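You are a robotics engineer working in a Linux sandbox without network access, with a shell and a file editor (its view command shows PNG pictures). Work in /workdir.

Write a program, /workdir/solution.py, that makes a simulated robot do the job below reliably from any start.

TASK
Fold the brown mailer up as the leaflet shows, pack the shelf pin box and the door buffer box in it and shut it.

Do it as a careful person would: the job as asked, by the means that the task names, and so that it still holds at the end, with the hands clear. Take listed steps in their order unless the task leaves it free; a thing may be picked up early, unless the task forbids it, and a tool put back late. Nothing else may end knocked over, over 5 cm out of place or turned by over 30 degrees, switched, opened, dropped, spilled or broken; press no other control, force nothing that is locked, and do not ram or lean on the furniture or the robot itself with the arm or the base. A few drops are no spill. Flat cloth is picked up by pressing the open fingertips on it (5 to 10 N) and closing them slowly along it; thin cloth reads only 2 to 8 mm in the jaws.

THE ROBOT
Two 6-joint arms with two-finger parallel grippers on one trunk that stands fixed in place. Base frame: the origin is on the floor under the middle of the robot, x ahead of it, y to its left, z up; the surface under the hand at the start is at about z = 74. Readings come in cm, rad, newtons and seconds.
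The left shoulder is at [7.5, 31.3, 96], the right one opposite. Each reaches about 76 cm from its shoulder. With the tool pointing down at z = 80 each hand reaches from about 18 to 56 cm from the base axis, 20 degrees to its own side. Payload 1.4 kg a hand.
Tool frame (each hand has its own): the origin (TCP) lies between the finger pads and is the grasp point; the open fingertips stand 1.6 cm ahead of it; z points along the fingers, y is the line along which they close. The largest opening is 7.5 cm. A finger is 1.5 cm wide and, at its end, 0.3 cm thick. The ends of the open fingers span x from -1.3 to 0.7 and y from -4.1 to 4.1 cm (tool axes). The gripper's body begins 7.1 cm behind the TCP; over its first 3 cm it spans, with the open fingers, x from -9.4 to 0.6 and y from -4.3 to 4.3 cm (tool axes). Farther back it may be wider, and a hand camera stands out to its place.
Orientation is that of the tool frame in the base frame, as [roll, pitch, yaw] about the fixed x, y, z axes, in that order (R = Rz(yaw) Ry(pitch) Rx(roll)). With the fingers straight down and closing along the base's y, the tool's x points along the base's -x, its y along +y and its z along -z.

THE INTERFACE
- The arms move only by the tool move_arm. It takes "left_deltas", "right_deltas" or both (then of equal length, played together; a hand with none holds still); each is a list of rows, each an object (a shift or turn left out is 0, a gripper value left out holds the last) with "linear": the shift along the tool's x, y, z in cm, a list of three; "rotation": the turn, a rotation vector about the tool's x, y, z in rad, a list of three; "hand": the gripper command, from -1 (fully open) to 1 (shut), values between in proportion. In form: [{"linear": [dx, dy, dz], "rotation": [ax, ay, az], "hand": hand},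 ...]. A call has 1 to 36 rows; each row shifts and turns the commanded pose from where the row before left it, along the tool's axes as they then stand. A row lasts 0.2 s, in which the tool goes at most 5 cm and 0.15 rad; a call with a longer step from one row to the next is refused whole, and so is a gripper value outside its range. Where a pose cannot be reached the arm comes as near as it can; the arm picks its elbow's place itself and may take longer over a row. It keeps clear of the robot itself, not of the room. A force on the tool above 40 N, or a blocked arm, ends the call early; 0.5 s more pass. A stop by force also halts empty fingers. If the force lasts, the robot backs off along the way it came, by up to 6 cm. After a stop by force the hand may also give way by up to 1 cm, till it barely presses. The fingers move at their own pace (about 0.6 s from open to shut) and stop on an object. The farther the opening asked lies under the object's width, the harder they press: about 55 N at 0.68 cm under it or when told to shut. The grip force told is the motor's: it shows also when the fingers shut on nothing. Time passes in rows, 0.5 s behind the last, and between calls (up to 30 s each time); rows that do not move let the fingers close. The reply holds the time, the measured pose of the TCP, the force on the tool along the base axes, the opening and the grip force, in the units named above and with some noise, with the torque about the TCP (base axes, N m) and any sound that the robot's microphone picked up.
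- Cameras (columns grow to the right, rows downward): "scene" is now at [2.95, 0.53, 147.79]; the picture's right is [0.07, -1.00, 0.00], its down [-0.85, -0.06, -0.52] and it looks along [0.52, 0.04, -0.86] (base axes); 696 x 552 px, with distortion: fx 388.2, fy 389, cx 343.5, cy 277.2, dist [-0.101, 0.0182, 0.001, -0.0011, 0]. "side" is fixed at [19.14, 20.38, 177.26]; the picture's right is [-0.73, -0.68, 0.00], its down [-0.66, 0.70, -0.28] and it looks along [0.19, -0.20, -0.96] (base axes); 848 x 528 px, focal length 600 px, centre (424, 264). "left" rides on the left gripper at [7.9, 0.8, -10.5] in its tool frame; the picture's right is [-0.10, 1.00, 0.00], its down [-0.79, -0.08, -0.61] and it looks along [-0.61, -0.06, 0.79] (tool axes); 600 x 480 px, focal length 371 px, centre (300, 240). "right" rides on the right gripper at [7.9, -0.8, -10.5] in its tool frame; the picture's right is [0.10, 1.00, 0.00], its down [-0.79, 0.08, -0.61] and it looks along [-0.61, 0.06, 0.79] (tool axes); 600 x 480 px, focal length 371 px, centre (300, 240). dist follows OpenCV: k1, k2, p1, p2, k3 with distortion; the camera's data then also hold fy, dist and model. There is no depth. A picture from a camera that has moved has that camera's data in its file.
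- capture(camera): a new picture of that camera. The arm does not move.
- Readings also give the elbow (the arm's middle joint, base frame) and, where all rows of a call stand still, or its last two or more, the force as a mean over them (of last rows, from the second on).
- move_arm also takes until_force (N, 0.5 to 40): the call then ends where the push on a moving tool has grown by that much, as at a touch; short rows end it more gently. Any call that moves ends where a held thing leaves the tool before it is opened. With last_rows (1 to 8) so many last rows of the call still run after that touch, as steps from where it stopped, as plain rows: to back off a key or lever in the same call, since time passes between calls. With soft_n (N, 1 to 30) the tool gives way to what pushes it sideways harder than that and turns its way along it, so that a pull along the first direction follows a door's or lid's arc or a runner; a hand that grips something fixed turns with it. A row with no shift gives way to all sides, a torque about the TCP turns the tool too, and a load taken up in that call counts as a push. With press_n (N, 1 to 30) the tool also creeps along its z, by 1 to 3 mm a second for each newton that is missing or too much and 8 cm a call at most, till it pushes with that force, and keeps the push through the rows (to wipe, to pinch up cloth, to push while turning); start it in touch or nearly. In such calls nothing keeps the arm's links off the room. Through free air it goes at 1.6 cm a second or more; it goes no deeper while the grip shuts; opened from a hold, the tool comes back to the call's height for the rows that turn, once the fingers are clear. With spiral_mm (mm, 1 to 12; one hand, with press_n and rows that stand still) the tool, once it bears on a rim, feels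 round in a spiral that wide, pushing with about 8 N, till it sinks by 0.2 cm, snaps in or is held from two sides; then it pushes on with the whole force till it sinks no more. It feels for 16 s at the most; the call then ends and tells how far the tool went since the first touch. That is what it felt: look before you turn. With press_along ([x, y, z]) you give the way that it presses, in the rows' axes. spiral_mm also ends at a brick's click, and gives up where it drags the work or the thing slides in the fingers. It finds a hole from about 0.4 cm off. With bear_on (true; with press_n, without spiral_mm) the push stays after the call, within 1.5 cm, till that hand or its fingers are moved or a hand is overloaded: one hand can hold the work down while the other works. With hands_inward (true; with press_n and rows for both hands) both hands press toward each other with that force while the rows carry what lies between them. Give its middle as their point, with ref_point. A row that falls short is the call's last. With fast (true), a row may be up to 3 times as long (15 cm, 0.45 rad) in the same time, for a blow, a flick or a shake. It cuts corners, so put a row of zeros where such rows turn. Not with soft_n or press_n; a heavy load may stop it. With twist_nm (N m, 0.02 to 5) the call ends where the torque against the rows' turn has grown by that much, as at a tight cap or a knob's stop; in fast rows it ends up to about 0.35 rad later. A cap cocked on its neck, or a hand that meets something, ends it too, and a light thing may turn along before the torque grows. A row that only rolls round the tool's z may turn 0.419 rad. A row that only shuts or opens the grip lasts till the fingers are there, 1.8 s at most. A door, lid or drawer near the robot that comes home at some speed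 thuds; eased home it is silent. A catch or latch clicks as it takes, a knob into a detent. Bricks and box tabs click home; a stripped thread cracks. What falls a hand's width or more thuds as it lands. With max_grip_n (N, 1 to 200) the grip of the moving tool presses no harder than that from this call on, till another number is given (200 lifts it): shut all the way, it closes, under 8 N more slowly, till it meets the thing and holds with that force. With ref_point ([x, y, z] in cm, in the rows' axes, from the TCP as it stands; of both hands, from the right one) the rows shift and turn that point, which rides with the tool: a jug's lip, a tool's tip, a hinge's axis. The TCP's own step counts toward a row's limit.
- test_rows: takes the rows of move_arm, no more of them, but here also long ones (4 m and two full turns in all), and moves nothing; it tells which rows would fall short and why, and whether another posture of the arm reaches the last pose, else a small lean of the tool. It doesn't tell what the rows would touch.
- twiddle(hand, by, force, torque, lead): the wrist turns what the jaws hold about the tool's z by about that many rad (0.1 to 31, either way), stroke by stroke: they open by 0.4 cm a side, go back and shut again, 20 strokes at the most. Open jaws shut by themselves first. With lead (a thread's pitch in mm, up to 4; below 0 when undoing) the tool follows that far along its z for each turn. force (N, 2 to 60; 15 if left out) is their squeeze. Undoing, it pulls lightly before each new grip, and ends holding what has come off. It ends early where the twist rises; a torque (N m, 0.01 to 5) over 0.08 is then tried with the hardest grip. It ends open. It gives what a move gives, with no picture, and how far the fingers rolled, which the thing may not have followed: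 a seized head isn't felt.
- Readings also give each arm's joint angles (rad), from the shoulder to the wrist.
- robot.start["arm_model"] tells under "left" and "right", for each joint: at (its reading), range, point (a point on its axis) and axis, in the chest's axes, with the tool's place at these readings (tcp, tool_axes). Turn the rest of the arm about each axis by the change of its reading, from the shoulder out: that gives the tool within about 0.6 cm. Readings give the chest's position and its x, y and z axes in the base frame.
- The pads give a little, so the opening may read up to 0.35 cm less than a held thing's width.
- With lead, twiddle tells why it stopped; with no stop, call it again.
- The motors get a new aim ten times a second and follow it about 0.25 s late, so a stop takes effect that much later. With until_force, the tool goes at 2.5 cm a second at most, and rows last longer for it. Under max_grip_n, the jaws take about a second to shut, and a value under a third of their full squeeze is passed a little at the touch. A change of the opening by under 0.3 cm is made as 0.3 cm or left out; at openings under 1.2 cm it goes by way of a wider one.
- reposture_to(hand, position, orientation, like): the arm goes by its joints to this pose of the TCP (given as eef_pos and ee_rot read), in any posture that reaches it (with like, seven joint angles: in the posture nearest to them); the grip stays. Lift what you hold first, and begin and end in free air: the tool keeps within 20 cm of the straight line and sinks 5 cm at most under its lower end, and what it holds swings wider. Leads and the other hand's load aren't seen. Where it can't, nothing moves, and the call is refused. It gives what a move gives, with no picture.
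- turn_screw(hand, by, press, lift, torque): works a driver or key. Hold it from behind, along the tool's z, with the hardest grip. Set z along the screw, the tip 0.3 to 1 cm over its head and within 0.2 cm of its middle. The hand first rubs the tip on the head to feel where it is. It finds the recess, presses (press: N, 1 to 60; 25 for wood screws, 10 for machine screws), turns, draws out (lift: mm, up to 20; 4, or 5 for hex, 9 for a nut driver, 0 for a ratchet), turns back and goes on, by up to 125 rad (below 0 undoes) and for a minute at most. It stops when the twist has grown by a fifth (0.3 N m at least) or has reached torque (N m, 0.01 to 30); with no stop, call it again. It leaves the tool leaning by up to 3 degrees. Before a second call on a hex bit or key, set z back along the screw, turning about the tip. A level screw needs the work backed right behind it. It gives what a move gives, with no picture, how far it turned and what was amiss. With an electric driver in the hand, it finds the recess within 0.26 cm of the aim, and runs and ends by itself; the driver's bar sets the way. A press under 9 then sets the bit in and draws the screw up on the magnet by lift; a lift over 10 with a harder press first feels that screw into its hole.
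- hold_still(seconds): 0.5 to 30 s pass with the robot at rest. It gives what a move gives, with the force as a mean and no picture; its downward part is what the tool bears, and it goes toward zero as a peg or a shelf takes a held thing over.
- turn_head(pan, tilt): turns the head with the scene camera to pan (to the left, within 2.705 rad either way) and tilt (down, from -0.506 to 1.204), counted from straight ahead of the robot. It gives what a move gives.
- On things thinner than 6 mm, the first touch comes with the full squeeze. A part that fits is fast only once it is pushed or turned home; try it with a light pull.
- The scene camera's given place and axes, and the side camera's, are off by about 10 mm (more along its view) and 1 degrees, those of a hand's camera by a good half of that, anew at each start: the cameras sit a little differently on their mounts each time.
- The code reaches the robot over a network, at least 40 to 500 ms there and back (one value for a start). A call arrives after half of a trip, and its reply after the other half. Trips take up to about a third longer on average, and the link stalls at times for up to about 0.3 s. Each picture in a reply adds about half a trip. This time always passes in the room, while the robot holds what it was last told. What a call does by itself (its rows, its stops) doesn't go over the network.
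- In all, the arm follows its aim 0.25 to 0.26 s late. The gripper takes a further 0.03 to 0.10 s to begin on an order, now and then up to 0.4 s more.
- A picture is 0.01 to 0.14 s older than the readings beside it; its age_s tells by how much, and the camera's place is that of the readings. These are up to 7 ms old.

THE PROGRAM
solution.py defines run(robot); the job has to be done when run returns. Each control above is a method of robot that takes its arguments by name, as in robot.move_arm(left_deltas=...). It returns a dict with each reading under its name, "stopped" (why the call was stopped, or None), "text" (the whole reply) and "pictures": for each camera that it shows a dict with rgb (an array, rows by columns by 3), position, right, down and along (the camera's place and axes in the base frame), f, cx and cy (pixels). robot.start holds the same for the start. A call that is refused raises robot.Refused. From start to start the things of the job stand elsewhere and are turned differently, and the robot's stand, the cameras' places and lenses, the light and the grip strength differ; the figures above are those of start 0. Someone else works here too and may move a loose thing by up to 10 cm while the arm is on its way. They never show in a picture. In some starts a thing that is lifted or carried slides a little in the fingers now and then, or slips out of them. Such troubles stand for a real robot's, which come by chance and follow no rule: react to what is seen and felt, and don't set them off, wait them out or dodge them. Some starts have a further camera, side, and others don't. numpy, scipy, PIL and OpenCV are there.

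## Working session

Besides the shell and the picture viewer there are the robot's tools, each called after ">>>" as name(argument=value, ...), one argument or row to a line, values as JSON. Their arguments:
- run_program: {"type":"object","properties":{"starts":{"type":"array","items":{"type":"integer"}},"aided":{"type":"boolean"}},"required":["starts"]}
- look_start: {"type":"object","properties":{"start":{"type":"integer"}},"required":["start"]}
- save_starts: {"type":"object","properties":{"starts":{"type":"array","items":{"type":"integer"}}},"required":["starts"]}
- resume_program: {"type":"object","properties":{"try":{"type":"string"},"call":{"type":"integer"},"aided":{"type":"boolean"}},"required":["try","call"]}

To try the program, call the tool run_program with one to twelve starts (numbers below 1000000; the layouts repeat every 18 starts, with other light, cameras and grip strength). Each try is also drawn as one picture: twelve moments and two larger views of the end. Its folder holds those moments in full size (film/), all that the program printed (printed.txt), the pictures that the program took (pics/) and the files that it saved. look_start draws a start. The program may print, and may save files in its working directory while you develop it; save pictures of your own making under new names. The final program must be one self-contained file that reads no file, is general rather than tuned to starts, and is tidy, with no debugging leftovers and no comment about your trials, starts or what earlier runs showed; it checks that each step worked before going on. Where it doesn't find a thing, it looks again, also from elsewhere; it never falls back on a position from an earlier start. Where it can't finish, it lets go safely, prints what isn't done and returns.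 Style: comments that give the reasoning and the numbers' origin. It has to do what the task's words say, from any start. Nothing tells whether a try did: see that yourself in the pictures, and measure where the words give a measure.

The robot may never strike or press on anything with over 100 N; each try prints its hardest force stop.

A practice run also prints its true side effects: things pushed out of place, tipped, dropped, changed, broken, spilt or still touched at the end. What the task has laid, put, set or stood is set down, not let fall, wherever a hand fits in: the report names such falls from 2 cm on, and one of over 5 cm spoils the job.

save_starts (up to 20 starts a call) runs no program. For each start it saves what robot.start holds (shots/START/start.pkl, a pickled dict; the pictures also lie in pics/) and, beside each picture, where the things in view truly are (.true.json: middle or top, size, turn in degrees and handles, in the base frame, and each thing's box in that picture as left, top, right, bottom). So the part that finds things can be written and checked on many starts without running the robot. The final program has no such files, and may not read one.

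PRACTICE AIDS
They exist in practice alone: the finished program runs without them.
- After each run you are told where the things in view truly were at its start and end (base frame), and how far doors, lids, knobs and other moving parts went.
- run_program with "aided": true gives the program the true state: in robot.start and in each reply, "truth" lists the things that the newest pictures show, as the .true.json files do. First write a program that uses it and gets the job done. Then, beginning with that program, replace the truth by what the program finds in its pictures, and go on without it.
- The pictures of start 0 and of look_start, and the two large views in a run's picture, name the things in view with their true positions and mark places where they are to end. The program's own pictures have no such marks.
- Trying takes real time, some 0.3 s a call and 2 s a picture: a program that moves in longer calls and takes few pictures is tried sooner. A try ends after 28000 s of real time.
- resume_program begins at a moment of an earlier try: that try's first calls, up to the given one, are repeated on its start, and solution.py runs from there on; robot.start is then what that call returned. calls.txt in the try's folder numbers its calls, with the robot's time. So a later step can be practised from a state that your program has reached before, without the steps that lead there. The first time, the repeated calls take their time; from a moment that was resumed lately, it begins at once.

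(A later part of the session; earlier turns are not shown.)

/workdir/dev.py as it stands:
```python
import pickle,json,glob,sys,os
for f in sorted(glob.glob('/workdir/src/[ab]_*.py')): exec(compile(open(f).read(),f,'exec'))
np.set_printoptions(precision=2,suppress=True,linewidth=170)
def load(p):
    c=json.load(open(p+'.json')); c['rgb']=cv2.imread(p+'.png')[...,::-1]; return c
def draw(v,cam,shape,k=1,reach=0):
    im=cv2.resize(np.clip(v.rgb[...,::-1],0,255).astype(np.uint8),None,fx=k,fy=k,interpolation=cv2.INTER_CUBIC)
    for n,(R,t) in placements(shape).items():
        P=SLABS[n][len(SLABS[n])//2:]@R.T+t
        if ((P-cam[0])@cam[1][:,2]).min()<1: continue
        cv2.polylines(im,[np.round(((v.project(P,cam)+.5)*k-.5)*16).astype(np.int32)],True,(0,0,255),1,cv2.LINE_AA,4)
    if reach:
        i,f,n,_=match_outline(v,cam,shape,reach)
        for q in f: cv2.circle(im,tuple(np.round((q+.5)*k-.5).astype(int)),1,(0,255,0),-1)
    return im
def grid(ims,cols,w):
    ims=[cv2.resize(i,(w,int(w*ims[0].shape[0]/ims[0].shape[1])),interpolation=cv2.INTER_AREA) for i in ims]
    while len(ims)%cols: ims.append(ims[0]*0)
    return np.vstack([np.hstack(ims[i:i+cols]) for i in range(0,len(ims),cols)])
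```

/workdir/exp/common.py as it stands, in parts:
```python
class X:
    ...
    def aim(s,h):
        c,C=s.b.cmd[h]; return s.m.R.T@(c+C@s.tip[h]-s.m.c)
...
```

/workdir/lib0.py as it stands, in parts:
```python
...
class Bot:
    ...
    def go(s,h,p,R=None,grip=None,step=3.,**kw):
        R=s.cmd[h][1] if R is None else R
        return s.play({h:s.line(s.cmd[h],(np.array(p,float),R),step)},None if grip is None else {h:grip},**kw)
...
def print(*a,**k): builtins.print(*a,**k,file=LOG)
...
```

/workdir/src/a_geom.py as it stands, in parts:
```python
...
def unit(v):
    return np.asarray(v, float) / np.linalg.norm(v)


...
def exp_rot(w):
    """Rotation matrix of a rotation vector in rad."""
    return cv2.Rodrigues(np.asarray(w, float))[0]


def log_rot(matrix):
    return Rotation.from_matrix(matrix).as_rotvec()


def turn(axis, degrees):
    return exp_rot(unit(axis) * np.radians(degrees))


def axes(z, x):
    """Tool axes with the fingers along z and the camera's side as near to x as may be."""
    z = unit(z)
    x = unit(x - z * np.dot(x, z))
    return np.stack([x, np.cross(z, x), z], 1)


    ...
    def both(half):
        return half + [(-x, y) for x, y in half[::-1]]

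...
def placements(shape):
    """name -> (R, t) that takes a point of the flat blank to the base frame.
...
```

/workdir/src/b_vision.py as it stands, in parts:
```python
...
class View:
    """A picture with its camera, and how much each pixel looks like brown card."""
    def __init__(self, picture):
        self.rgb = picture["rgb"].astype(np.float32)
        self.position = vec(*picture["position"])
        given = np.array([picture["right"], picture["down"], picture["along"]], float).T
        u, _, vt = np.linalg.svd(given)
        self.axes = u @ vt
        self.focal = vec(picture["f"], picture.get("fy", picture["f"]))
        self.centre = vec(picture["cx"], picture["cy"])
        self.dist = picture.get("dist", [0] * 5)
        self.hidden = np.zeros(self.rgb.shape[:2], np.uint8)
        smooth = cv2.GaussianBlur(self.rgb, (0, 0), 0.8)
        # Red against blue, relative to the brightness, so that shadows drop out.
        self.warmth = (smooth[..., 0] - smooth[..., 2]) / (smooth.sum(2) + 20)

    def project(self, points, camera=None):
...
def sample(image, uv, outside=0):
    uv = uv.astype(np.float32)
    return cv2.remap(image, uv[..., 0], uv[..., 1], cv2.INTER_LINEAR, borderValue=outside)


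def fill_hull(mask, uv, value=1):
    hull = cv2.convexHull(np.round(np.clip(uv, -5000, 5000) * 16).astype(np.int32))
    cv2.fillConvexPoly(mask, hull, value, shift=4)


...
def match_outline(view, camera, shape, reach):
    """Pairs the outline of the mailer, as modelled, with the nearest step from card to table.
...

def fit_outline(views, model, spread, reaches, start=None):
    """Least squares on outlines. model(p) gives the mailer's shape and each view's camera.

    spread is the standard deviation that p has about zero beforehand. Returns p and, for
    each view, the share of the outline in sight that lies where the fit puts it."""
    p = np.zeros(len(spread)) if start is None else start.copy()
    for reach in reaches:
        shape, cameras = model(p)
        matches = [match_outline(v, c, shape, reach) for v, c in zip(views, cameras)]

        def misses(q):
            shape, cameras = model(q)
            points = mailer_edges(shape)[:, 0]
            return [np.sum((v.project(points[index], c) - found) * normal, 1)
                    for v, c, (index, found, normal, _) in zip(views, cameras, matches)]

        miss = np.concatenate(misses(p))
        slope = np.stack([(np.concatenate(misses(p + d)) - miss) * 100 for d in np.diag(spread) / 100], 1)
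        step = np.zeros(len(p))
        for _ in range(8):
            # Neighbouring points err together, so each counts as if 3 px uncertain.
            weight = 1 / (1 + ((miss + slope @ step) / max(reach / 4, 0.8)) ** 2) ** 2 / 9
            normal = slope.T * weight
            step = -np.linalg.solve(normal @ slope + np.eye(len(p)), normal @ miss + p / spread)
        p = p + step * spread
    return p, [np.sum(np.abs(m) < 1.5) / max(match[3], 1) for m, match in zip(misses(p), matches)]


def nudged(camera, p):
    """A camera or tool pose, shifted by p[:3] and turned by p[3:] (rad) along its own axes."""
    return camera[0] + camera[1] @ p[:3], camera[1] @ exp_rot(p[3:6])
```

View /workdir/v/a.png

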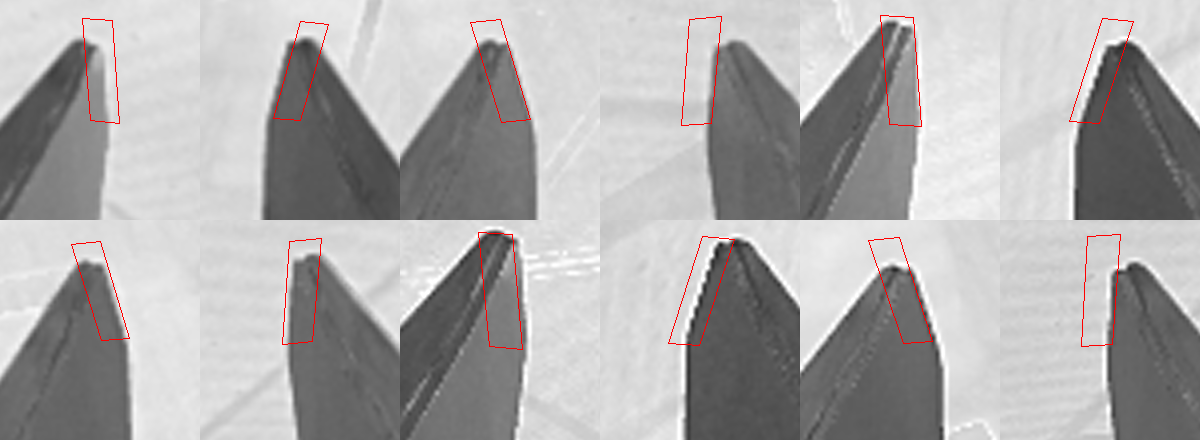

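```bash
cd /workdir; cat > src/b2_arm.py <<'E'


# ---------------------------------------------------------------- the arms

HANDS = ("left", "right")
SIGN = {"left": -1, "right": 1}     # of x in the mailer frame
JOINTS = [0, 1, 3, 4, 5, 6]         # the third of the seven readings is no joint
TIP = vec(0.1, 0, 1.6)              # midway between the fingers' ends, in the tool frame
OPEN = 7.5
# Found by pressing a fingertip on the table: how far each joint stays behind its
# aim, and how far it bends on top of what it reads, in rad for each N cm.
SOFTNESS = 0.01 / vec(200, 200, 200, 40, 20, 20)
FLEX = 0.01 / vec(500, 500, 260, 200, 130, 130)
WEIGHT = vec(0, 0, -10)             # of wrist and gripper, in N


class Arm:
    """One arm's kinematics. Angles called true have the zero errors and the bending added."""

    def __init__(self, model, chest):
        self.rest = vec(*model["at"])[JOINTS]
        self.limits = np.array(model["range"], float)[JOINTS].T
        self.points = np.array(model["point"], float)[JOINTS] + chest
        self.axes = np.array([unit(a) for a in np.array(model["axis"], float)[JOINTS]])
        u, _, vt = np.linalg.svd(np.array(model["tool_axes"], float).T)
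        self.tool = vec(*model["tcp"]) + chest, u @ vt
        self.zero = np.zeros(6)

    def forward(self, angles):
        """The tip's place, the tool's axes, and the Jacobian (tip's shift, then turn)."""
        rot, shift = np.eye(3), np.zeros(3)
        points, spins = np.zeros((6, 3)), np.zeros((6, 3))
        for i in range(6):
            points[i], spins[i] = rot @ self.points[i] + shift, rot @ self.axes[i]
            step = exp_rot(spins[i] * (angles[i] - self.rest[i]))
            rot, shift = step @ rot, step @ (shift - points[i]) + points[i]
        tip = rot @ (self.tool[0] + self.tool[1] @ TIP) + shift
        return tip, rot @ self.tool[1], np.hstack([np.cross(spins, tip - points), spins]).T

    def inverse(self, tip, rot, angles):
        """Angles for a pose, from a guess near them, and by how many cm they miss it."""
        scale = vec(1, 1, 1, 20, 20, 20)
        for _ in range(40):
            at, axes_at, jacobian = self.forward(angles)
            miss = np.r_[tip - at, cv2.Rodrigues(rot @ axes_at.T)[0].ravel()] * scale
            if np.abs(miss).max() < 0.005:
                break
            jacobian = jacobian * scale[:, None]
            step = np.linalg.solve(jacobian.T @ jacobian + 0.3 * np.eye(6), jacobian.T @ miss)
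            angles = np.clip(angles + step * min(1, 0.4 / np.abs(step).max()), *self.limits)
        return angles, np.linalg.norm(miss)

    def error(self, angles, zero=None):
        """True angles less read ones, for the unloaded arm."""
        _, rot, jacobian = self.forward(angles)
        torque = jacobian.T @ np.r_[WEIGHT, np.cross(-15.6 * rot[:, 2], WEIGHT)]
        return (self.zero if zero is None else zero) + FLEX * torque
E
mv src/b_vision.py src/b1_vision.py
sed -i "s#/workdir/src/\[ab\]_\*.py#/workdir/src/[ab]*.py#" dev.py
cat > t7.py <<'E'
from dev import *
from scipy.optimize import least_squares
def tips(v,guess):
    grey=cv2.GaussianBlur(v.rgb.mean(2),(0,0),.7); out=[]
    for u,w in np.round(guess).astype(int):
        patch=grey[w-45:w+45,u-45:u+45]
        card=v.warmth[w-45:w+45,u-45:u+45]
        dark=(patch<.72*np.percentile(patch,75)).astype(np.uint8)
        n,lab,st,_=cv2.connectedComponentsWithStats(dark)
        k=1+np.argmax(st[1:,4]); ys,xs=np.nonzero(lab==k); top=ys.min()
        out.append((xs[ys<top+4].mean()+u-45,top+w-45))
    return np.array(out)
fits=pickle.load(open('v/fits.pkl','rb'))
data=[]
for s in (5,11,34):
    d=pickle.load(open(f'runs/015_start{s}/cal.pkl','rb'))
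    for hand in ('right','left'):
        arm=Arm(d['model'][hand],vec(0,0,95.98)); obs=[];T=[]
        for i,((h,rd,cmd,pic),(c,q)) in enumerate(zip(d['rec'],fits[s])):
            if h!=hand: continue
            v=View(pic);qq=np.array(rd[h+'_joint angles'])[JOINTS];P,R,_=arm.forward(qq)
            mount=(R.T@(v.position-P),R.T@v.axes)
            if q>.6: obs.append((qq,mount,c))
            if i%2==0:
                g=v.project(np.array([(.5,-4,0),(.5,4,0)])@R.T+P); t=tips(v,g); T.append(t.ravel())
        T=np.array(T); print(s,hand,np.median(T,0),np.abs(T-np.median(T,0)).max(1))
        data.append((arm,obs,np.median(T,0).reshape(2,2),v,mount))
def res(p,show=False):
    out=[]
    FLEX[:]=np.r_[0,0,p[3:6],0]*1e-5
    for k,(arm,obs,T,v,mount) in enumerate(data):
        a=p[6+12*k:18+12*k];E=[]
        for q,m,c in obs:
            P,R,_=arm.forward(q+arm.error(q,a[:6])); cam=nudged((P+R@m[0],R@m[1]),a[6:])
            D=c[1]@cam[1].T; E.append(np.r_[D@(P-cam[0])+c[0]-P,np.degrees(log_rot(D))*.4])
        e=v.project(np.array([(p[0],-p[1],p[2]),(p[0],p[1],p[2])]),nudged(mount,a[6:]))-T
        out+=[np.ravel(E)/.1,e.ravel()/.7,a/np.r_[[.04]*6,[.5]*3,[.01]*3]]
        if show: print(a[6:9],np.degrees(a[9:]),e.ravel(),np.median(np.abs(E),0),np.abs(E).max(0))
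    return np.concatenate(out)
r=least_squares(res,np.r_[.5,4,0,4,4,7,np.zeros(72)],loss='soft_l1',max_nfev=15);print(r.x[:6]);res(r.x,True)
E
time python3 t7.py
```

```text
5 right [194.73 176.   387.82 192.  ] [ 0.28 30.   33.   34.89  0.83  0.73]
5 left [203.46 204.   411.95 187.  ] [ 0.67 41.    0.32  0.32 11.52  0.55]
11 right [203.58 189.   415.08 208.  ] [17.58  0.02  0.27  1.    0.29  0.14]
11 left [206.34 211.   405.09 193.  ] [1.   1.   0.15 0.58 0.56 0.81]
34 right [190.96 179.   411.74 198.  ] [18.75  0.14  0.46  0.14  0.38  6.2 ]
34 left [187.61 200.   397.96 183.  ] [0.17 1.   0.17 1.   1.   0.05]
[0.53 4.   0.02 4.   4.   7.  ]
[ 0.    0.02 -0.01] [-1.31  1.14 -0.89] [-6.9   0.88 10.44  6.44] [0.12 0.09 0.08 0.08 0.06 0.06] [0.65 0.76 0.14 0.32 0.33 0.23]
[-0.   -0.01 -0.  ] [-0.6  -0.49  0.03] [-2.61  0.71 -2.78 -0.29] [0.06 0.09 0.17 0.03 0.06 0.08] [0.21 0.64 0.24 0.46 0.39 0.2 ]
[-0.01  0.    0.01] [ 0.08 -1.27  1.3 ] [-0.67  2.44 -2.04 -4.5 ] [0.1  0.16 0.11 0.06 0.09 0.07] [0.17 0.54 0.22 0.43 0.19 0.17]
[-0.   -0.   -0.01] [ 0.24 -0.38  0.37] [-6.22  0.44  2.43 -0.83] [0.07 0.08 0.05 0.05 0.05 0.04] [0.54 0.24 0.21 0.12 0.18 0.16]
[-0.    0.02  0.02] [-0.89  0.19  0.18] [ 1.82  3.28 -8.9   0.85] [0.17 0.22 0.09 0.09 0.11 0.06] [0.62 0.55 0.4  0.42 0.55 0.45]
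[0.   0.01 0.01] [-1.01  1.16 -0.76] [ 0.94  0.95 -0.66  3.12] [0.07 0.09 0.09 0.1  0.04 0.14] [0.22 0.41 0.3  0.54 0.65 0.33]
real	0m11.868s
user	0m12.896s
sys	0m0.116s
```

```bash
cd /workdir; python3 - <<'E'
s=open('t7.py').read()
s=s.replace("r=least_squares(res,np.r_[.5,4,0,4,4,7,np.zeros(72)],loss='soft_l1',max_nfev=15)","""sc=np.r_[.3,.3,.3,5,5,5,np.tile(np.r_[[.04]*6,[.5]*3,[.01]*3],6)]
r=least_squares(res,np.r_[.5,4,0,4,4,7,np.zeros(72)],x_scale=sc,max_nfev=6);r=least_squares(res,r.x,x_scale=sc,loss='soft_l1',max_nfev=25)""")
open('t7.py','w').write(s)
E
time python3 t7.py | tail -7
```

```text
[ 0.93  3.79 -0.54  7.37  3.13 14.78]
[ 0.37  0.57 -1.13] [-0.09  0.09  0.12] [-0.2  -0.28  0.27 -0.06] [0.04 0.08 0.08 0.03 0.07 0.03] [0.22 0.31 0.12 0.21 0.09 0.07]
[-0.4   0.01  0.02] [-0.41  0.57 -0.03] [ 0.16  0.24 -0.22 -0.09] [0.09 0.13 0.14 0.03 0.05 0.07] [0.22 0.57 0.15 0.54 0.2  0.21]
[-0.44 -0.05  0.21] [ 0.28  0.57 -0.17] [-0.03  0.32  0.02 -0.25] [0.08 0.21 0.08 0.06 0.05 0.05] [0.2  0.47 0.16 0.31 0.16 0.17]
[-0.15  0.01 -0.53] [ 0.27 -0.23  0.21] [-0.23 -0.03  0.24  0.07] [0.04 0.04 0.05 0.05 0.07 0.04] [0.12 0.18 0.18 0.12 0.19 0.16]
[-0.12  0.18  0.75] [ 0.1   0.38 -0.14] [-0.12 -0.04 -0.12  0.02] [0.08 0.08 0.06 0.03 0.04 0.06] [0.16 0.29 0.2  0.35 0.24 0.26]
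[0.19 0.3  0.17] [ 0.13  0.29 -0.42] [ 0.1  -0.06 -0.49  0.14] [0.06 0.12 0.05 0.06 0.05 0.07] [0.14 0.49 0.12 0.38 0.72 0.19]
real	0m12.428s
user	0m13.481s
sys	0m0.112s
```

```bash
cd /workdir; python3 - <<'E'
s=open('t7.py').read()
s=s[:s.index('def res(')]+'''
def res(p,show=False):
    out=[]
    FLEX[:]=np.r_[0,p[2:6],0]*1e-5
    for k,(arm,obs,T,v,mount) in enumerate(data):
        a=p[6+12*k:18+12*k];E=[];TT=[]
        for q,m,c in obs:
            _,rot,jac=arm.forward(q); tq=jac.T @ np.r_[WEIGHT, np.cross(-15.6 * rot[:, 2], WEIGHT)];TT.append(tq)
            P,R,_=arm.forward(q+arm.error(q,a[:6])+np.r_[0,0,0,p[-3:]]*np.tanh(tq/8)); cam=nudged((P+R@m[0],R@m[1]),a[6:])
            D=c[1]@cam[1].T; E.append(np.r_[D@(P-cam[0])+c[0]-P,np.degrees(log_rot(D))*.4])
        e=v.project(np.array([(p[0],-p[1],-.05),(p[0],p[1],-.05)]),nudged(mount,a[6:]))-T
        out+=[np.ravel(E)/.1,e.ravel()/.7,a/np.r_[[.04]*6,[.5]*3,[.01]*3]]
        if show: print(a[6:9],np.degrees(a[9:]),np.median(np.abs(E),0),np.abs(E).max(0))
        if show and k==2: print(np.c_[E,np.round(TT)])
    return np.concatenate(out)
sc=np.r_[.3,.3,5,5,5,5,np.tile(np.r_[[.04]*6,[.5]*3,[.01]*3],6),.01,.01,.01]
r=least_squares(res,np.r_[.5,4,0,4,4,7,np.zeros(75)],x_scale=sc,max_nfev=6);r=least_squares(res,r.x,x_scale=sc,loss='soft_l1',max_nfev=25);print(r.x[:6],np.degrees(r.x[-3:]));res(r.x,True)
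'''
open('t7.py','w').write(s)
E
time python3 t7.py | tail -n +7
```

```text
[ 0.63  3.96 -1.15  9.88 -4.53 27.92] [ 0.13 -0.14 -0.17]
[ 0.35  0.63 -1.19] [0.06 0.1  0.12] [0.04 0.07 0.07 0.04 0.07 0.04] [0.17 0.37 0.12 0.14 0.1  0.07]
[-0.39  0.04 -0.01] [-0.28  0.55 -0.04] [0.09 0.16 0.13 0.03 0.06 0.08] [0.21 0.58 0.15 0.47 0.2  0.18]
[-0.5  -0.04  0.2 ] [ 0.35  0.63 -0.17] [0.09 0.17 0.08 0.06 0.05 0.08] [0.18 0.54 0.18 0.33 0.13 0.12]
[[  0.09  -0.04  -0.07  -0.01  -0.05  -0.03   0.   351.   213.   -38.    24.    -0.  ]
 [  0.08   0.11  -0.04  -0.06  -0.13  -0.09   0.   381.   209.   -23.    14.    -0.  ]
 [ -0.     0.25   0.17   0.05   0.11   0.01   0.   361.   197.   -16.    22.   -23.  ]
 [ -0.09   0.28   0.08   0.08   0.05  -0.     0.   283.   151.   -38.    20.   -26.  ]
 [  0.18  -0.54   0.08  -0.33   0.05   0.08   0.   318.   184.   -29.   -29.     6.  ]
 [ -0.06  -0.13  -0.08   0.02   0.02   0.12   0.   330.   209.    10.   -11.    12.  ]
 [  0.12   0.21   0.18   0.08  -0.02   0.09   0.   359.   199.   -25.   -39.   -11.  ]
 [  0.12  -0.12  -0.13  -0.05  -0.01  -0.08   0.   352.   212.   -38.    24.    -0.  ]]
[-0.11  0.03 -0.56] [ 0.35 -0.31  0.22] [0.03 0.06 0.05 0.04 0.07 0.06] [0.13 0.21 0.18 0.07 0.18 0.12]
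[-0.17  0.21  0.75] [ 0.19  0.44 -0.14] [0.08 0.07 0.05 0.02 0.03 0.06] [0.18 0.32 0.2  0.36 0.2  0.32]
[0.24 0.33 0.15] [ 0.23  0.23 -0.41] [0.06 0.13 0.04 0.06 0.06 0.05] [0.16 0.39 0.11 0.32 0.67 0.25]
real	0m18.323s
user	0m19.407s
sys	0m0.068s
```

```bash
cd /workdir; cat > src/b3_rig.py <<'E'


class Trouble(Exception):
    """A step could not be done."""


class Pose:
    """Where a hand's tip is to be, its axes, its opening, and the force it is to push with."""

    def __init__(self, tip, rot, gap=0.0, push=(0, 0, 0)):
        self.tip, self.rot, self.gap, self.push = np.array(tip, float), rot, gap, np.array(push, float)

    def but(self, **changes):
        return Pose(**{**vars(self), **changes})

    def shifted(self, by):
        return self.but(tip=self.tip + by)

    def toward(self, other, t):
        rot = self.rot @ exp_rot(t * log_rot(self.rot.T @ other.rot))
        return Pose(self.tip + t * (other.tip - self.tip), rot,
                    self.gap + t * (other.gap - self.gap), self.push + t * (other.push - self.push))

    def rows_to(self, other, step):
        """Rows needed to get there; a turn counts as the way of a point 25 cm out."""
        way = max(np.linalg.norm(other.tip - self.tip), 25 * np.linalg.norm(log_rot(self.rot.T @ other.rot)))
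        return max(1, int(np.ceil(max(way / step, np.linalg.norm(other.push - self.push) / 4,
                                      abs(other.gap - self.gap) / (2.5 * step)))))


class Rig:
    """The robot, moved in true poses."""

    def __init__(self, robot):
        self.robot, self.reading = robot, robot.start
        chest = vec(*robot.start["chest position"])
        self.arms = {h: Arm(robot.start["arm_model"][h], chest) for h in HANDS}
        self.mounts = {name: np.zeros(6) for name in HANDS + ("scene",)}
        self.aim, self.goal, self.guess = {}, {}, {}
        for hand in HANDS:
            self.restart(hand, self.opening(hand))

    def angles(self, hand):
        return vec(*self.reading[hand + "_joint angles"])[JOINTS]

    def opening(self, hand):
        return self.reading[hand + "_finger_gap"]

    def force(self, hand):
        """The force on the tool."""
        return vec(*self.reading[hand + "_wrist_force"])

    def pose(self, hand):
        """Where the hand truly is."""
        arm, angles = self.arms[hand], self.angles(hand)
        bent = FLEX * (arm.forward(angles)[2][:3].T @ self.force(hand))
        return Pose(*arm.forward(angles + arm.error(angles) + bent)[:2], self.opening(hand))

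    def restart(self, hand, gap):
        """After a stop the robot counts its rows from where the hand stands."""
        rot = Rotation.from_euler("xyz", self.reading[hand + "_ee_rot"]).as_matrix()
        self.aim[hand] = vec(*self.reading[hand + "_eef_pos"]), rot
        self.guess[hand] = self.angles(hand) + self.arms[hand].error(self.angles(hand))
        self.goal[hand] = Pose(*self.arms[hand].forward(self.guess[hand])[:2], gap)

    def rows(self, hand, poses):
        """The rows for these poses, each with the aim and the angles that it leaves."""
        arm, angles, (place, rot), out = self.arms[hand], self.guess[hand], self.aim[hand], []
        for pose in poses:
            angles, miss = arm.inverse(pose.tip, pose.rot, angles)
            if miss > 1.0:
                raise Trouble(f"the {hand} hand can't reach {np.round(pose.tip, 1)}")
            # A soft joint pushes by being aimed beyond where it can go.
            lead = (SOFTNESS + FLEX) * (arm.forward(angles)[2][:3].T @ pose.push)
            tip, new_rot, _ = arm.forward(np.clip(angles - arm.error(angles) + lead, *arm.limits))
            new_place = tip - new_rot @ TIP
            shift, spin = new_place - place, log_rot(rot.T @ new_rot)
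            count = int(max(np.linalg.norm(shift) / 4.9, np.linalg.norm(spin) / 0.148)) + 1
            for _ in range(count):
                row = {"linear": (rot.T @ shift / count).tolist(), "rotation": (spin / count).tolist(),
                       "hand": float(np.clip(1 - 2 * pose.gap / OPEN, -1, 1))}
                place, rot = place + shift / count, rot @ exp_rot(spin / count)
                out.append((row, (place, rot), angles, pose))
        return out

    def play(self, tracks, **options):
        """Plays a pose a row. Returns False if the robot ended it early."""
        rows = {hand: self.rows(hand, poses) for hand, poses in tracks.items()}
        length = max(map(len, rows.values()))
        for hand, steps in rows.items():
            steps += [({"hand": steps[-1][0]["hand"]},) + steps[-1][1:]] * (length - len(steps))
        for first in range(0, length, 36):
            part = {hand: steps[first:first + 36] for hand, steps in rows.items()}
            self.reading = self.robot.move_arm(
                **{hand + "_deltas": [step[0] for step in steps] for hand, steps in part.items()}, **options)
            whole = True
            for hand, steps in part.items():
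                _, self.aim[hand], self.guess[hand], self.goal[hand] = steps[-1]
                if self.reading["stopped"] or hand + " hand out of reach" in self.reading["text"]:
                    self.restart(hand, self.goal[hand].gap)
                    whole = False
            if not whole:
                return False
        return True

    def move(self, hand, *poses, step=2.5, **options):
        """Goes through the poses in straight lines, step cm a row."""
        track, last = [], self.goal[hand]
        for pose in poses:
            count = last.rows_to(pose, step)
            track += [last.toward(pose, (k + 1) / count) for k in range(count)]
            last = pose
        return self.play({hand: track}, **options)

    def joint_track(self, hand, pose):
        """Poses on the way that turns each joint evenly, which no joint's end can cut off."""
        arm, begin, first = self.arms[hand], self.guess[hand], self.goal[hand]
        end, miss = arm.inverse(pose.tip, pose.rot, arm.facing(pose.tip, pose.rot))
        if miss > 1.0:
            raise Trouble(f"the {hand} hand can't reach {np.round(pose.tip, 1)}")
        count = int(max(np.linalg.norm(pose.tip - first.tip) / 3.5, np.linalg.norm(end - begin) / 0.13)) + 1
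        return [Pose(*arm.forward(begin + (end - begin) * k / count)[:2], pose.gap) for k in range(1, count + 1)]

    def travel(self, **poses):
        """Free moves of one hand or both."""
        return self.play({hand: self.joint_track(hand, pose) for hand, pose in poses.items()})

    def wait(self, seconds):
        self.reading = self.robot.hold_still(seconds=seconds)

    def look(self, camera):
        """A picture, with its camera where it truly is."""
        view = View(self.robot.capture(camera=camera)["pictures"][camera])
        if camera in HANDS:
            view.angles = self.angles(camera)
            tip, rot, _ = self.arms[camera].forward(view.angles)
            view.mount = rot.T @ (view.position - tip), rot.T @ view.axes
            view.given = self.hand_camera(camera, view, self.arms[camera].zero, np.zeros(6))
            grey = cv2.GaussianBlur(view.rgb.mean(2), (0, 0), 2)
            fingers = grey < 0.42 * np.percentile(grey, 85)
            view.hidden = cv2.dilate(fingers.astype(np.uint8), np.ones((5, 5)))
        else:
            view.given = view.position, view.axes
        view.position, view.axes = nudged(view.given, self.mounts[camera])
        self.hide_robot(view, camera)
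        return view

    def hand_camera(self, hand, view, zero, mount):
        arm = self.arms[hand]
        tip, rot, _ = arm.forward(view.angles + arm.error(view.angles, zero))
        return nudged((tip + rot @ view.mount[0], rot @ view.mount[1]), mount)

    def hide_robot(self, view, camera):
        """Marks what the trunk's deck and the arms cover in the head's picture."""
        if camera != "scene":
            return
        deck = np.array([(x, y, 89.3) for x in (0, 16.8) for y in (-42, 42)])
        fill_hull(view.hidden, view.project(deck))
        ball = np.array([unit(v) for v in np.mgrid[-1:2, -1:2, -1:2].reshape(3, -1).T if v.any()])
        for hand in HANDS:
            pose, elbow = self.pose(hand), vec(*self.reading[hand + "_elbow"])
            palm, wrist = (pose.tip + pose.rot @ vec(-4.5, 0, -back) for back in (11, 27))
            shoulder = self.arms[hand].points[0] * [1, 1, 0] + vec(0, 0, 96)
            links = [(shoulder, 6, elbow, 6.5), (elbow, 8, wrist, 7.5), (wrist, 6.5, palm, 7.5),
                     (palm, 7.5, pose.tip, 1 + pose.gap / 2), (palm, 4, pose.tip + pose.rot @ vec(8.5, 0, -12.5), 2.5)]
            for a, size_a, b, size_b in links:
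                fill_hull(view.hidden, view.project(np.vstack([a + size_a * ball, b + size_b * ball])))
E
python3 - <<'E'
s=open('/workdir/src/b2_arm.py').read()
s=s.replace('''    def error(self''','''    def facing(self, tip, rot):
        """A guess for inverse: elbow up, turned toward the place, the wrist rolled to suit."""
        out = tip - 25 * rot[:, 2] - self.points[0]
        angles = np.array([np.arctan2(out[1], out[0]), *BENT_ARM])
        at = self.forward(angles)[1]
        swung = exp_rot(np.cross(at[:, 2], rot[:, 2])) @ at
        angles[5] += ROLL_SENSE * np.arctan2(np.cross(swung[:, 0], rot[:, 0]) @ rot[:, 2], swung[:, 0] @ rot[:, 0])
        return np.clip(angles, *self.limits)

    def error(self''')
open('/workdir/src/b2_arm.py','w').write(s)
E
cat > t8.py <<'E'
from dev import *
st=pickle.load(open('shots/0/start.pkl','rb')); print([k for k in st])
for h in HANDS:
    a=Arm(st['arm_model'][h],vec(0,0,95.98)); print(h,a.rest,a.limits,a.points,a.axes,a.tool,sep='\n')
    q,e=a.inverse(vec(40,30*-SIGN[h],80),np.diag([-1.,1,-1]),a.rest);print(q,e,a.forward(q)[2])
E
python3 t8.py
```

```text
['stopped', 'text', 'clock', 'left_eef_pos', 'left_ee_rot', 'left_wrist_force', 'left_wrist_torque', 'left_finger_gap', 'left_gripper_force', 'left_joint angles', 'left_elbow', 'right_eef_pos', 'right_ee_rot', 'right_wrist_force', 'right_wrist_torque', 'right_finger_gap', 'right_gripper_force', 'right_joint angles', 'right_elbow', 'chest position', 'chest axes', 'head pan, tilt', 'pictures', 'arm_model']
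left
[-0.72  0.07  1.56  1.5   1.58 -0.72]
[[-2.58 -1.54  0.03 -1.54  0.03 -2.06]
 [ 3.02  2.06  3.05  1.54  3.11  2.06]]
[[  6.    30.    91.89]
 [  7.5   31.32  95.98]
 [  8.98  32.62 122.31]
 [ 27.62  49.06 126.62]
 [ 30.6   51.69 119.24]
 [ 27.62  49.12 115.69]]
[[ 0.    0.   -1.  ]
 [-0.66  0.75  0.  ]
 [-0.66  0.75  0.  ]
 [-0.66  0.75  0.  ]
 [ 0.75  0.66  0.  ]
 [ 0.   -0.01  1.  ]]
(array([ 23.17,  49.23, 102.61]), array([[-1.  , -0.  , -0.  ],
       [-0.  ,  1.  ,  0.01],
       [ 0.  ,  0.01, -1.  ]]))
[-0.    0.58  1.74  0.82  1.57 -0.  ] 1.958674925027775e-05 [[ -0.   -15.98 -38.03 -25.63  -0.     0.  ]
 [-34.    -0.    -0.    -0.    18.24  -4.5 ]
 [ -0.   -32.   -17.47   4.49   0.     0.  ]
 [  0.    -0.    -0.    -0.     1.     0.  ]
 [  0.     1.     1.     1.     0.     0.  ]
 [ -1.     0.     0.    -0.     0.     1.  ]]
right
[0.6  0.39 1.47 1.28 1.56 0.6 ]
[[-2.58 -1.54  0.03 -1.54  0.03 -2.06]
 [ 3.02  2.06  3.05  1.54  3.11  2.06]]
[[  6.   -30.    91.89]
 [  7.64 -28.86  95.98]
 [ 15.81 -23.23 120.45]
 [ 36.54  -8.91 119.23]
 [ 39.82  -6.65 111.84]
 [ 36.57  -8.87 108.3 ]]
[[ 0.    0.    1.  ]
 [-0.57  0.82  0.  ]
 [-0.57  0.82  0.  ]
 [-0.57  0.82  0.  ]
 [-0.82 -0.57 -0.  ]
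 [ 0.    0.01 -1.  ]]
(array([32.17, -8.8 , 95.2 ]), array([[-1.  , -0.01,  0.  ],
       [-0.01,  1.  ,  0.01],
       [-0.  ,  0.01, -1.  ]]))
[0.   0.58 1.74 0.82 1.57 0.  ] 0.0007427919342120695 [[  0.   -15.98 -38.02 -25.63   0.    -0.  ]
 [ 34.    -0.    -0.01  -0.   -18.22   4.5 ]
 [ -0.   -32.   -17.47   4.5    0.    -0.  ]
 [  0.    -0.    -0.    -0.    -1.     0.  ]
 [  0.     1.     1.     1.    -0.    -0.  ]
 [  1.     0.     0.     0.    -0.    -1.  ]]
```

```bash
cd /workdir; python3 - <<'E'
s=open('/workdir/src/b2_arm.py').read()
a=s.index('        angles = np.array([np.arctan2(out[1]'); b=s.index('        return np.clip(angles, *self.limits)')
s=s[:a]+'''        angles = vec(np.arctan2(out[1], out[0]) * self.axes[0, 2], 0.6, 1.7, 0.8, np.pi / 2, 0)
        _, at, jacobian = self.forward(angles)
        swung = exp_rot(np.cross(at[:, 2], rot[:, 2])) @ at
        roll = np.arctan2(np.cross(swung[:, 0], rot[:, 0]) @ rot[:, 2], swung[:, 0] @ rot[:, 0])
        angles[5] = roll * np.sign(jacobian[3:, 5] @ at[:, 2])
'''+s[b:]
open('/workdir/src/b2_arm.py','w').write(s)
E
cat > src/b4_find.py <<'E'


# ---------------------------------------------------------------- finding the blank, and calibrating on it

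CELL = 0.5
GRID = np.stack(np.meshgrid(np.arange(-10, 105, CELL), np.arange(-75, 75, CELL), [TABLE], indexing="ij"), -1)[:, :, 0]
DOWN = axes(-UP, vec(-1, 0, 0))
# The corner of each open fingertip that stands highest in the hand's picture, from the tip.
FINGER_ENDS = np.array([(0.63, -3.96, -0.05), (0.63, 3.96, -0.05)])


def card_map(view):
    """The picture laid on the table: 1 for brown, -1 for grey, 0 where it is not in sight."""
    uv = view.project(GRID)
    warmth, seen = sample(view.warmth, uv), sample(view.hidden, uv, 1) == 0
    near = seen & (np.abs(GRID[..., 0] - 45) < 18) & (np.abs(GRID[..., 1]) < 40)
    grey = np.percentile(warmth[near], 25)
    return np.clip((warmth - grey - 0.06) / 0.03, -1, 1).astype(np.float32) * seen


def search_mailer(view, shape, yaws, within):
    """The place and yaw where the mailer's shadow, as cast from the camera, best covers brown.

    Grey has to lie round it, which rules out the fence and the floor."""
    brown, best = card_map(view), (-np.inf, shape)
    for yaw in yaws:
        shadow = np.zeros(brown.shape, np.uint8)
        for name, (rot, shift) in placements({**shape, "yaw": yaw}).items():
            rays = SLABS[name] @ rot.T + shift - view.position
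            on_table = view.position + rays * ((TABLE - view.position[2]) / rays[:, 2:])
            fill_hull(shadow, ((on_table - GRID[0, 0])[:, 1::-1]) / CELL)
        ring = cv2.dilate(shadow, np.ones((9, 9))) - shadow
        left, top, width, height = cv2.boundingRect(ring)
        template = (shadow - 1.5 * ring).astype(np.float32)[top:top + height, left:left + width]
        score = cv2.matchTemplate(brown, template, cv2.TM_CCORR)
        rows, columns = np.indices(score.shape)
        score[np.hypot(rows - top, columns - left) * CELL > within] = -np.inf
        row, column = np.unravel_index(np.argmax(score), score.shape)
        if score[row, column] > best[0]:
            moved = {"x": shape["x"] + (row - top) * CELL, "y": shape["y"] + (column - left) * CELL, "yaw": yaw}
            best = score[row, column], {**shape, **moved}
    return best[1]


def changed(shape, names, by):
    return {**shape, **{name: shape.get(name, 0) + d for name, d in zip(names, by)}}


def refine_mailer(views, shape, loose=None, reaches=(10, 6, 4, 3, 3)):
    """Fits the mailer's place, and the creases named in loose (name -> how unsure, degrees)."""
    spread = {"x": 2, "y": 2, "yaw": 5, **(loose or {})}
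    cameras = [(v.position, v.axes) for v in views]
    p, shares = fit_outline(views, lambda q: (changed(shape, spread, q), cameras), vec(*spread.values()), reaches)
    return changed(shape, spread, p), min(shares)


def finger_ends(views):
    """Pixels of the open fingertips, or None. The fingers stay dark while their background changes."""
    light = np.max([cv2.GaussianBlur(v.rgb.mean(2), (0, 0), 0.7) / np.percentile(v.rgb.mean(2), 85) for v in views], 0)
    expected = views[0].project(FINGER_ENDS, views[0].mount)
    found = []
    for u, v in np.round(expected).astype(int):
        patch = light[v - 45:v + 45, u - 45:u + 45]
        count, labels, stats, _ = cv2.connectedComponentsWithStats((patch < 0.72 * np.percentile(patch, 75)).astype(np.uint8))
        if count < 2:
            return None
        rows, columns = np.nonzero(labels == 1 + np.argmax(stats[1:, cv2.CC_STAT_AREA]))
        found.append((columns[rows < rows.min() + 4].mean() + u - 45, rows.min() + v - 45))
    off = np.array(found) - expected
    return np.array(found) if np.abs(off).max() < 43 and abs(off[0, 1] - off[1, 1]) < 6 else None


def viewing_poses(rig, hand, target):
    """Poses from which the hand's camera sees the target, with the wrist bent another way in each."""
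    foot = rig.arms[hand].points[0] * [1, 1, 0]
    out = unit((target - foot) * [1, 1, 0])
    across = np.cross(UP, out) * SIGN[hand]
    for lean, sideways, roll, height in ((0.1, 0, 0, 16), (0.3, 0.5, 60, 12), (0.25, -0.3, -50, 13), (0.6, 0.1, 10, 8)):
        rot = axes(lean * out + sideways * across - UP, turn(UP, roll * SIGN[hand]) @ -out)
        sight = rot @ unit(vec(-7.4, 0, 12.1))      # from the camera past the tip
        offset = (target + sight * height / sight[2] - foot) * [1, 1, 0]
        tip = foot + unit(offset) * min(np.linalg.norm(offset), 42 + 15 * lean) + (TABLE + height) * UP
        tip[0] = max(tip[0], 28 + 12 * lean)
        yield Pose(tip, rot, OPEN)


def calibrate(rig, scene, hand_views, shape):
    """Finds the joints' zero errors and the cameras' true places from pictures of the flat blank.

    Returns the blank's place in the frame that all of them then agree on, and how well each picture fits."""
    place = ("x", "y", "yaw")
    views = [scene] + [v for hand in HANDS for v in hand_views[hand]]
    ends = {hand: finger_ends(hand_views[hand]) for hand in HANDS}

    def arm_part(p, hand):
        return np.split(p[9 + 12 * HANDS.index(hand):][:12], 2)

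    def model(p):
        cameras = [nudged(scene.given, p[3:9])]
        for hand in HANDS:
            cameras += [rig.hand_camera(hand, v, *arm_part(p, hand)) for v in hand_views[hand]]
        return changed(shape, place, p), cameras

    def tip_misses(p):
        misses = [hand_views[h][0].project(FINGER_ENDS, nudged(hand_views[h][0].mount, arm_part(p, h)[1])) - ends[h]
                  for h in HANDS if ends[h] is not None]
        return np.ravel(misses)

    # The errors to be expected, as the robot's description gives them.
    spread = np.r_[3, 3, 5, [1] * 3, [0.018] * 3, np.tile(np.r_[[0.04] * 6, [0.5] * 3, [0.01] * 3], 2)]
    p, shares = fit_outline(views, model, spread, (60, 45, 30, 20, 12, 8, 5, 4), tip_misses)
    rig.mounts["scene"] = p[3:9]
    for hand in HANDS:
        rig.arms[hand].zero, rig.mounts[hand] = arm_part(p, hand)
        rig.retell(hand)
    return changed(shape, place, p), shares
E
python3 - <<'E'
s=open('/workdir/src/b1_vision.py').read()
s=s.replace("def fit_outline(views, model, spread, reaches, start=None):","def fit_outline(views, model, spread, reaches, extra=lambda p: np.zeros(0)):")
s=s.replace("""    spread is the standard deviation that p has about zero beforehand. Returns p and, for
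    each view, the share of the outline in sight that lies where the fit puts it.\"\"\"
    p = np.zeros(len(spread)) if start is None else start.copy()""","""    spread is the standard deviation that p has about zero beforehand; extra(p) gives further
    misses in pixels. Returns p and, for each view, the share of the outline in sight that
    lies where the fit puts it.\"\"\"
    p = np.zeros(len(spread))""")
s=s.replace("matches = [match_outline(v, c, shape, reach) for v, c in zip(views, cameras)]","matches = [match_outline(v, c, shape, min(reach, v.slack)) for v, c in zip(views, cameras)]")
s=s.replace("""in zip(views, cameras, matches)]

""","""in zip(views, cameras, matches)] + [extra(q)]

""")
s=s.replace("""** 2) ** 2 / 9
""","""** 2) ** 2 / 9
            weight[len(weight) - len(extra(p)):] = 1
""")
s=s.replace("""        self.hidden = np.zeros(""","""        self.slack = 12 if self.position[2] > 135 else 60       # pixels that an outline may be off
        self.hidden = np.zeros(""")
open('/workdir/src/b1_vision.py','w').write(s)
s=open('/workdir/src/b3_rig.py').read()
s=s.replace('''        self.guess[hand] = self.angles(hand) + self.arms[hand].error(self.angles(hand))
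        self.goal[hand] = Pose(*self.arms[hand].forward(self.guess[hand])[:2], gap)
''','''        self.goal[hand] = Pose(*self.aim[hand], gap)
        self.retell(hand)

    def retell(self, hand):
        """Takes the goal from where the hand stands."""
        self.guess[hand] = self.angles(hand) + self.arms[hand].error(self.angles(hand))
        self.goal[hand] = Pose(*self.arms[hand].forward(self.guess[hand])[:2], self.goal[hand].gap)
''')
open('/workdir/src/b3_rig.py','w').write(s)
E
cat > exp/devlib.py <<'E'

# ---- development only
import pickle, builtins, time
np.set_printoptions(precision=2, suppress=True, linewidth=170)
LOG=open('log.txt','w',buffering=1)
def print(*a,**k): builtins.print(*a,**k,file=LOG)
TRUTH={}
SHORT={'front wall':'front','back wall':'back','tuck flap':'tuck','outer wall':'outer','wall top':'rim','inner wall':'inner','lid wing':'wing'}
class Spy:
    def __init__(s,r): s.r=r; s.start=r.start; s.n=0; s.note(r.start)
    def note(s,rep):
        for t in rep.get('truth',[]) or []:
            n=t['name'].replace('brown mailer ','')
            for a,b in SHORT.items(): n=n.replace(a,b)
            TRUTH[n]=t
        extra=[l for l in rep['text'].split('\n') if not l.startswith(('clock','left_','right_','chest','head pan','left joints','right joints','truth','stops so far'))]
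        if extra and 'left_eef_pos' in rep and s.n: print('   TEXT',s.n,extra)
        return rep
    def __getattr__(s,k):
        def f(**kw):
            s.n+=1; return s.note(getattr(s.r,k)(**kw))
        return f
def tshape():
    m=TRUTH['brown mailer']
    return dict(x=m['centre'][0],y=m['centre'][1],yaw=m['yaw'],**{k:v['now'] for k,v in TRUTH.items() if 'now' in v})
def fmt(s):
    return '%.1f %.1f %.1f '%(s['x'],s['y'],s['yaw'])+' '.join('%s=%.0f'%(''.join(w[0] for w in k.split()) if ' ' in k else k,s[k]) for k in PANELS if abs(s.get(k,0))>1.5)
def tr():
    if 'brown mailer' not in TRUTH: return ''
    m=TRUTH['brown mailer']
    return 'T '+fmt(tshape())+(' tilt%s z%.1f'%(m['tilt'],m['centre'][2]) if m.get('tilt',0)>1 else '')
def keep(rig,**kw):
    pickle.dump(dict(zero={h:rig.arms[h].zero for h in HANDS},mounts=rig.mounts,**kw),open('state.pkl','wb'))
E
cat > exp/f1.py <<'E'
def parked(hand): return Pose((22,-46*SIGN[hand],100),DOWN,OPEN)
def run(robot):
    rig=Rig(Spy(robot))
    rig.travel(**{h:parked(h) for h in HANDS})
    rig.robot.turn_head(pan=0,tilt=1.0)
    scene=rig.look('scene'); t=time.process_time()
    shape=search_mailer(scene,dict(x=42,y=0,yaw=0),np.arange(-180,180,5),45); print(fmt(shape),time.process_time()-t)
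    shape,q=refine_mailer([scene],shape); print(fmt(shape),q,tr())
    R,c=placements(shape)['base']; views={}
    for h in HANDS:
        views[h]=[]
        for p in viewing_poses(rig,h,c+R@vec(0,4,0)):
            rig.travel(**{h:p}); views[h].append(rig.look(h))
        rig.travel(**{h:parked(h)})
    t=time.process_time(); shape,q=calibrate(rig,scene,views,shape); print(fmt(shape),np.array(q),time.process_time()-t)
    for h in HANDS: print(h,np.degrees(rig.arms[h].zero),rig.mounts[h][:3],finger_ends(views[h]) is not None)
    keep(rig)
    rec=[]
    for h in HANDS:
      for xy,z,xd in (((36,-8),(0,0,-1),(-1,0,0)),((44,-4),(.3,.3,-1),(0,-1,0))):
        s=vec(1,SIGN[h],1); p=Pose(vec(*xy,74.3)*s,axes(vec(*z)*s,vec(*xd)*s))
        rig.travel(**{h:p.shifted(UP*8)}); rig.move(h,p.shifted(UP*1.5)); rig.move(h,p.shifted(UP*.6),step=.4)
        o='%s free err %s | '%(h,rig.pose(h).tip-rig.goal[h].tip)
        for dz in (.4,.2,0,-.2):
            rig.move(h,p.shifted(UP*dz)); o+='%.2f:%.0f '%(rig.pose(h).tip[2]-74.3,rig.force(h)[2])
        print(o)
        for F in ((0,0,-10),(0,0,-20),(5,0,-20),(-5,0,-20),(0,5,-20),(0,-5,-20),(0,0,-25),(0,0,-12)):
            rig.move(h,p.but(push=vec(*F)),step=.4)
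            a=rig.arms[h]; qc,_=a.inverse(rig.aim[h][0]+rig.aim[h][1]@TIP,rig.aim[h][1],rig.angles(h))
            rec.append((h,qc,rig.angles(h),rig.force(h),vec(*rig.reading[h+'_wrist_torque']),a.forward(rig.angles(h)),a.forward(rig.angles(h)+a.error(rig.angles(h)))[0]-p.tip,F))
        rig.move(h,p,p.shifted(UP*8),step=1)
      rig.travel(**{h:parked(h)})
    pickle.dump(rec,open('press.pkl','wb')); print(tr())
E
cat > mk.sh <<'E'
#!/bin/bash
# dev build: src + dev helpers + experiment files
cd /workdir; cat src/*.py exp/devlib.py "$@" > solution.py; python3 -m py_compile solution.py
E
./mk.sh exp/f1.py
```

```text
(no output)
```

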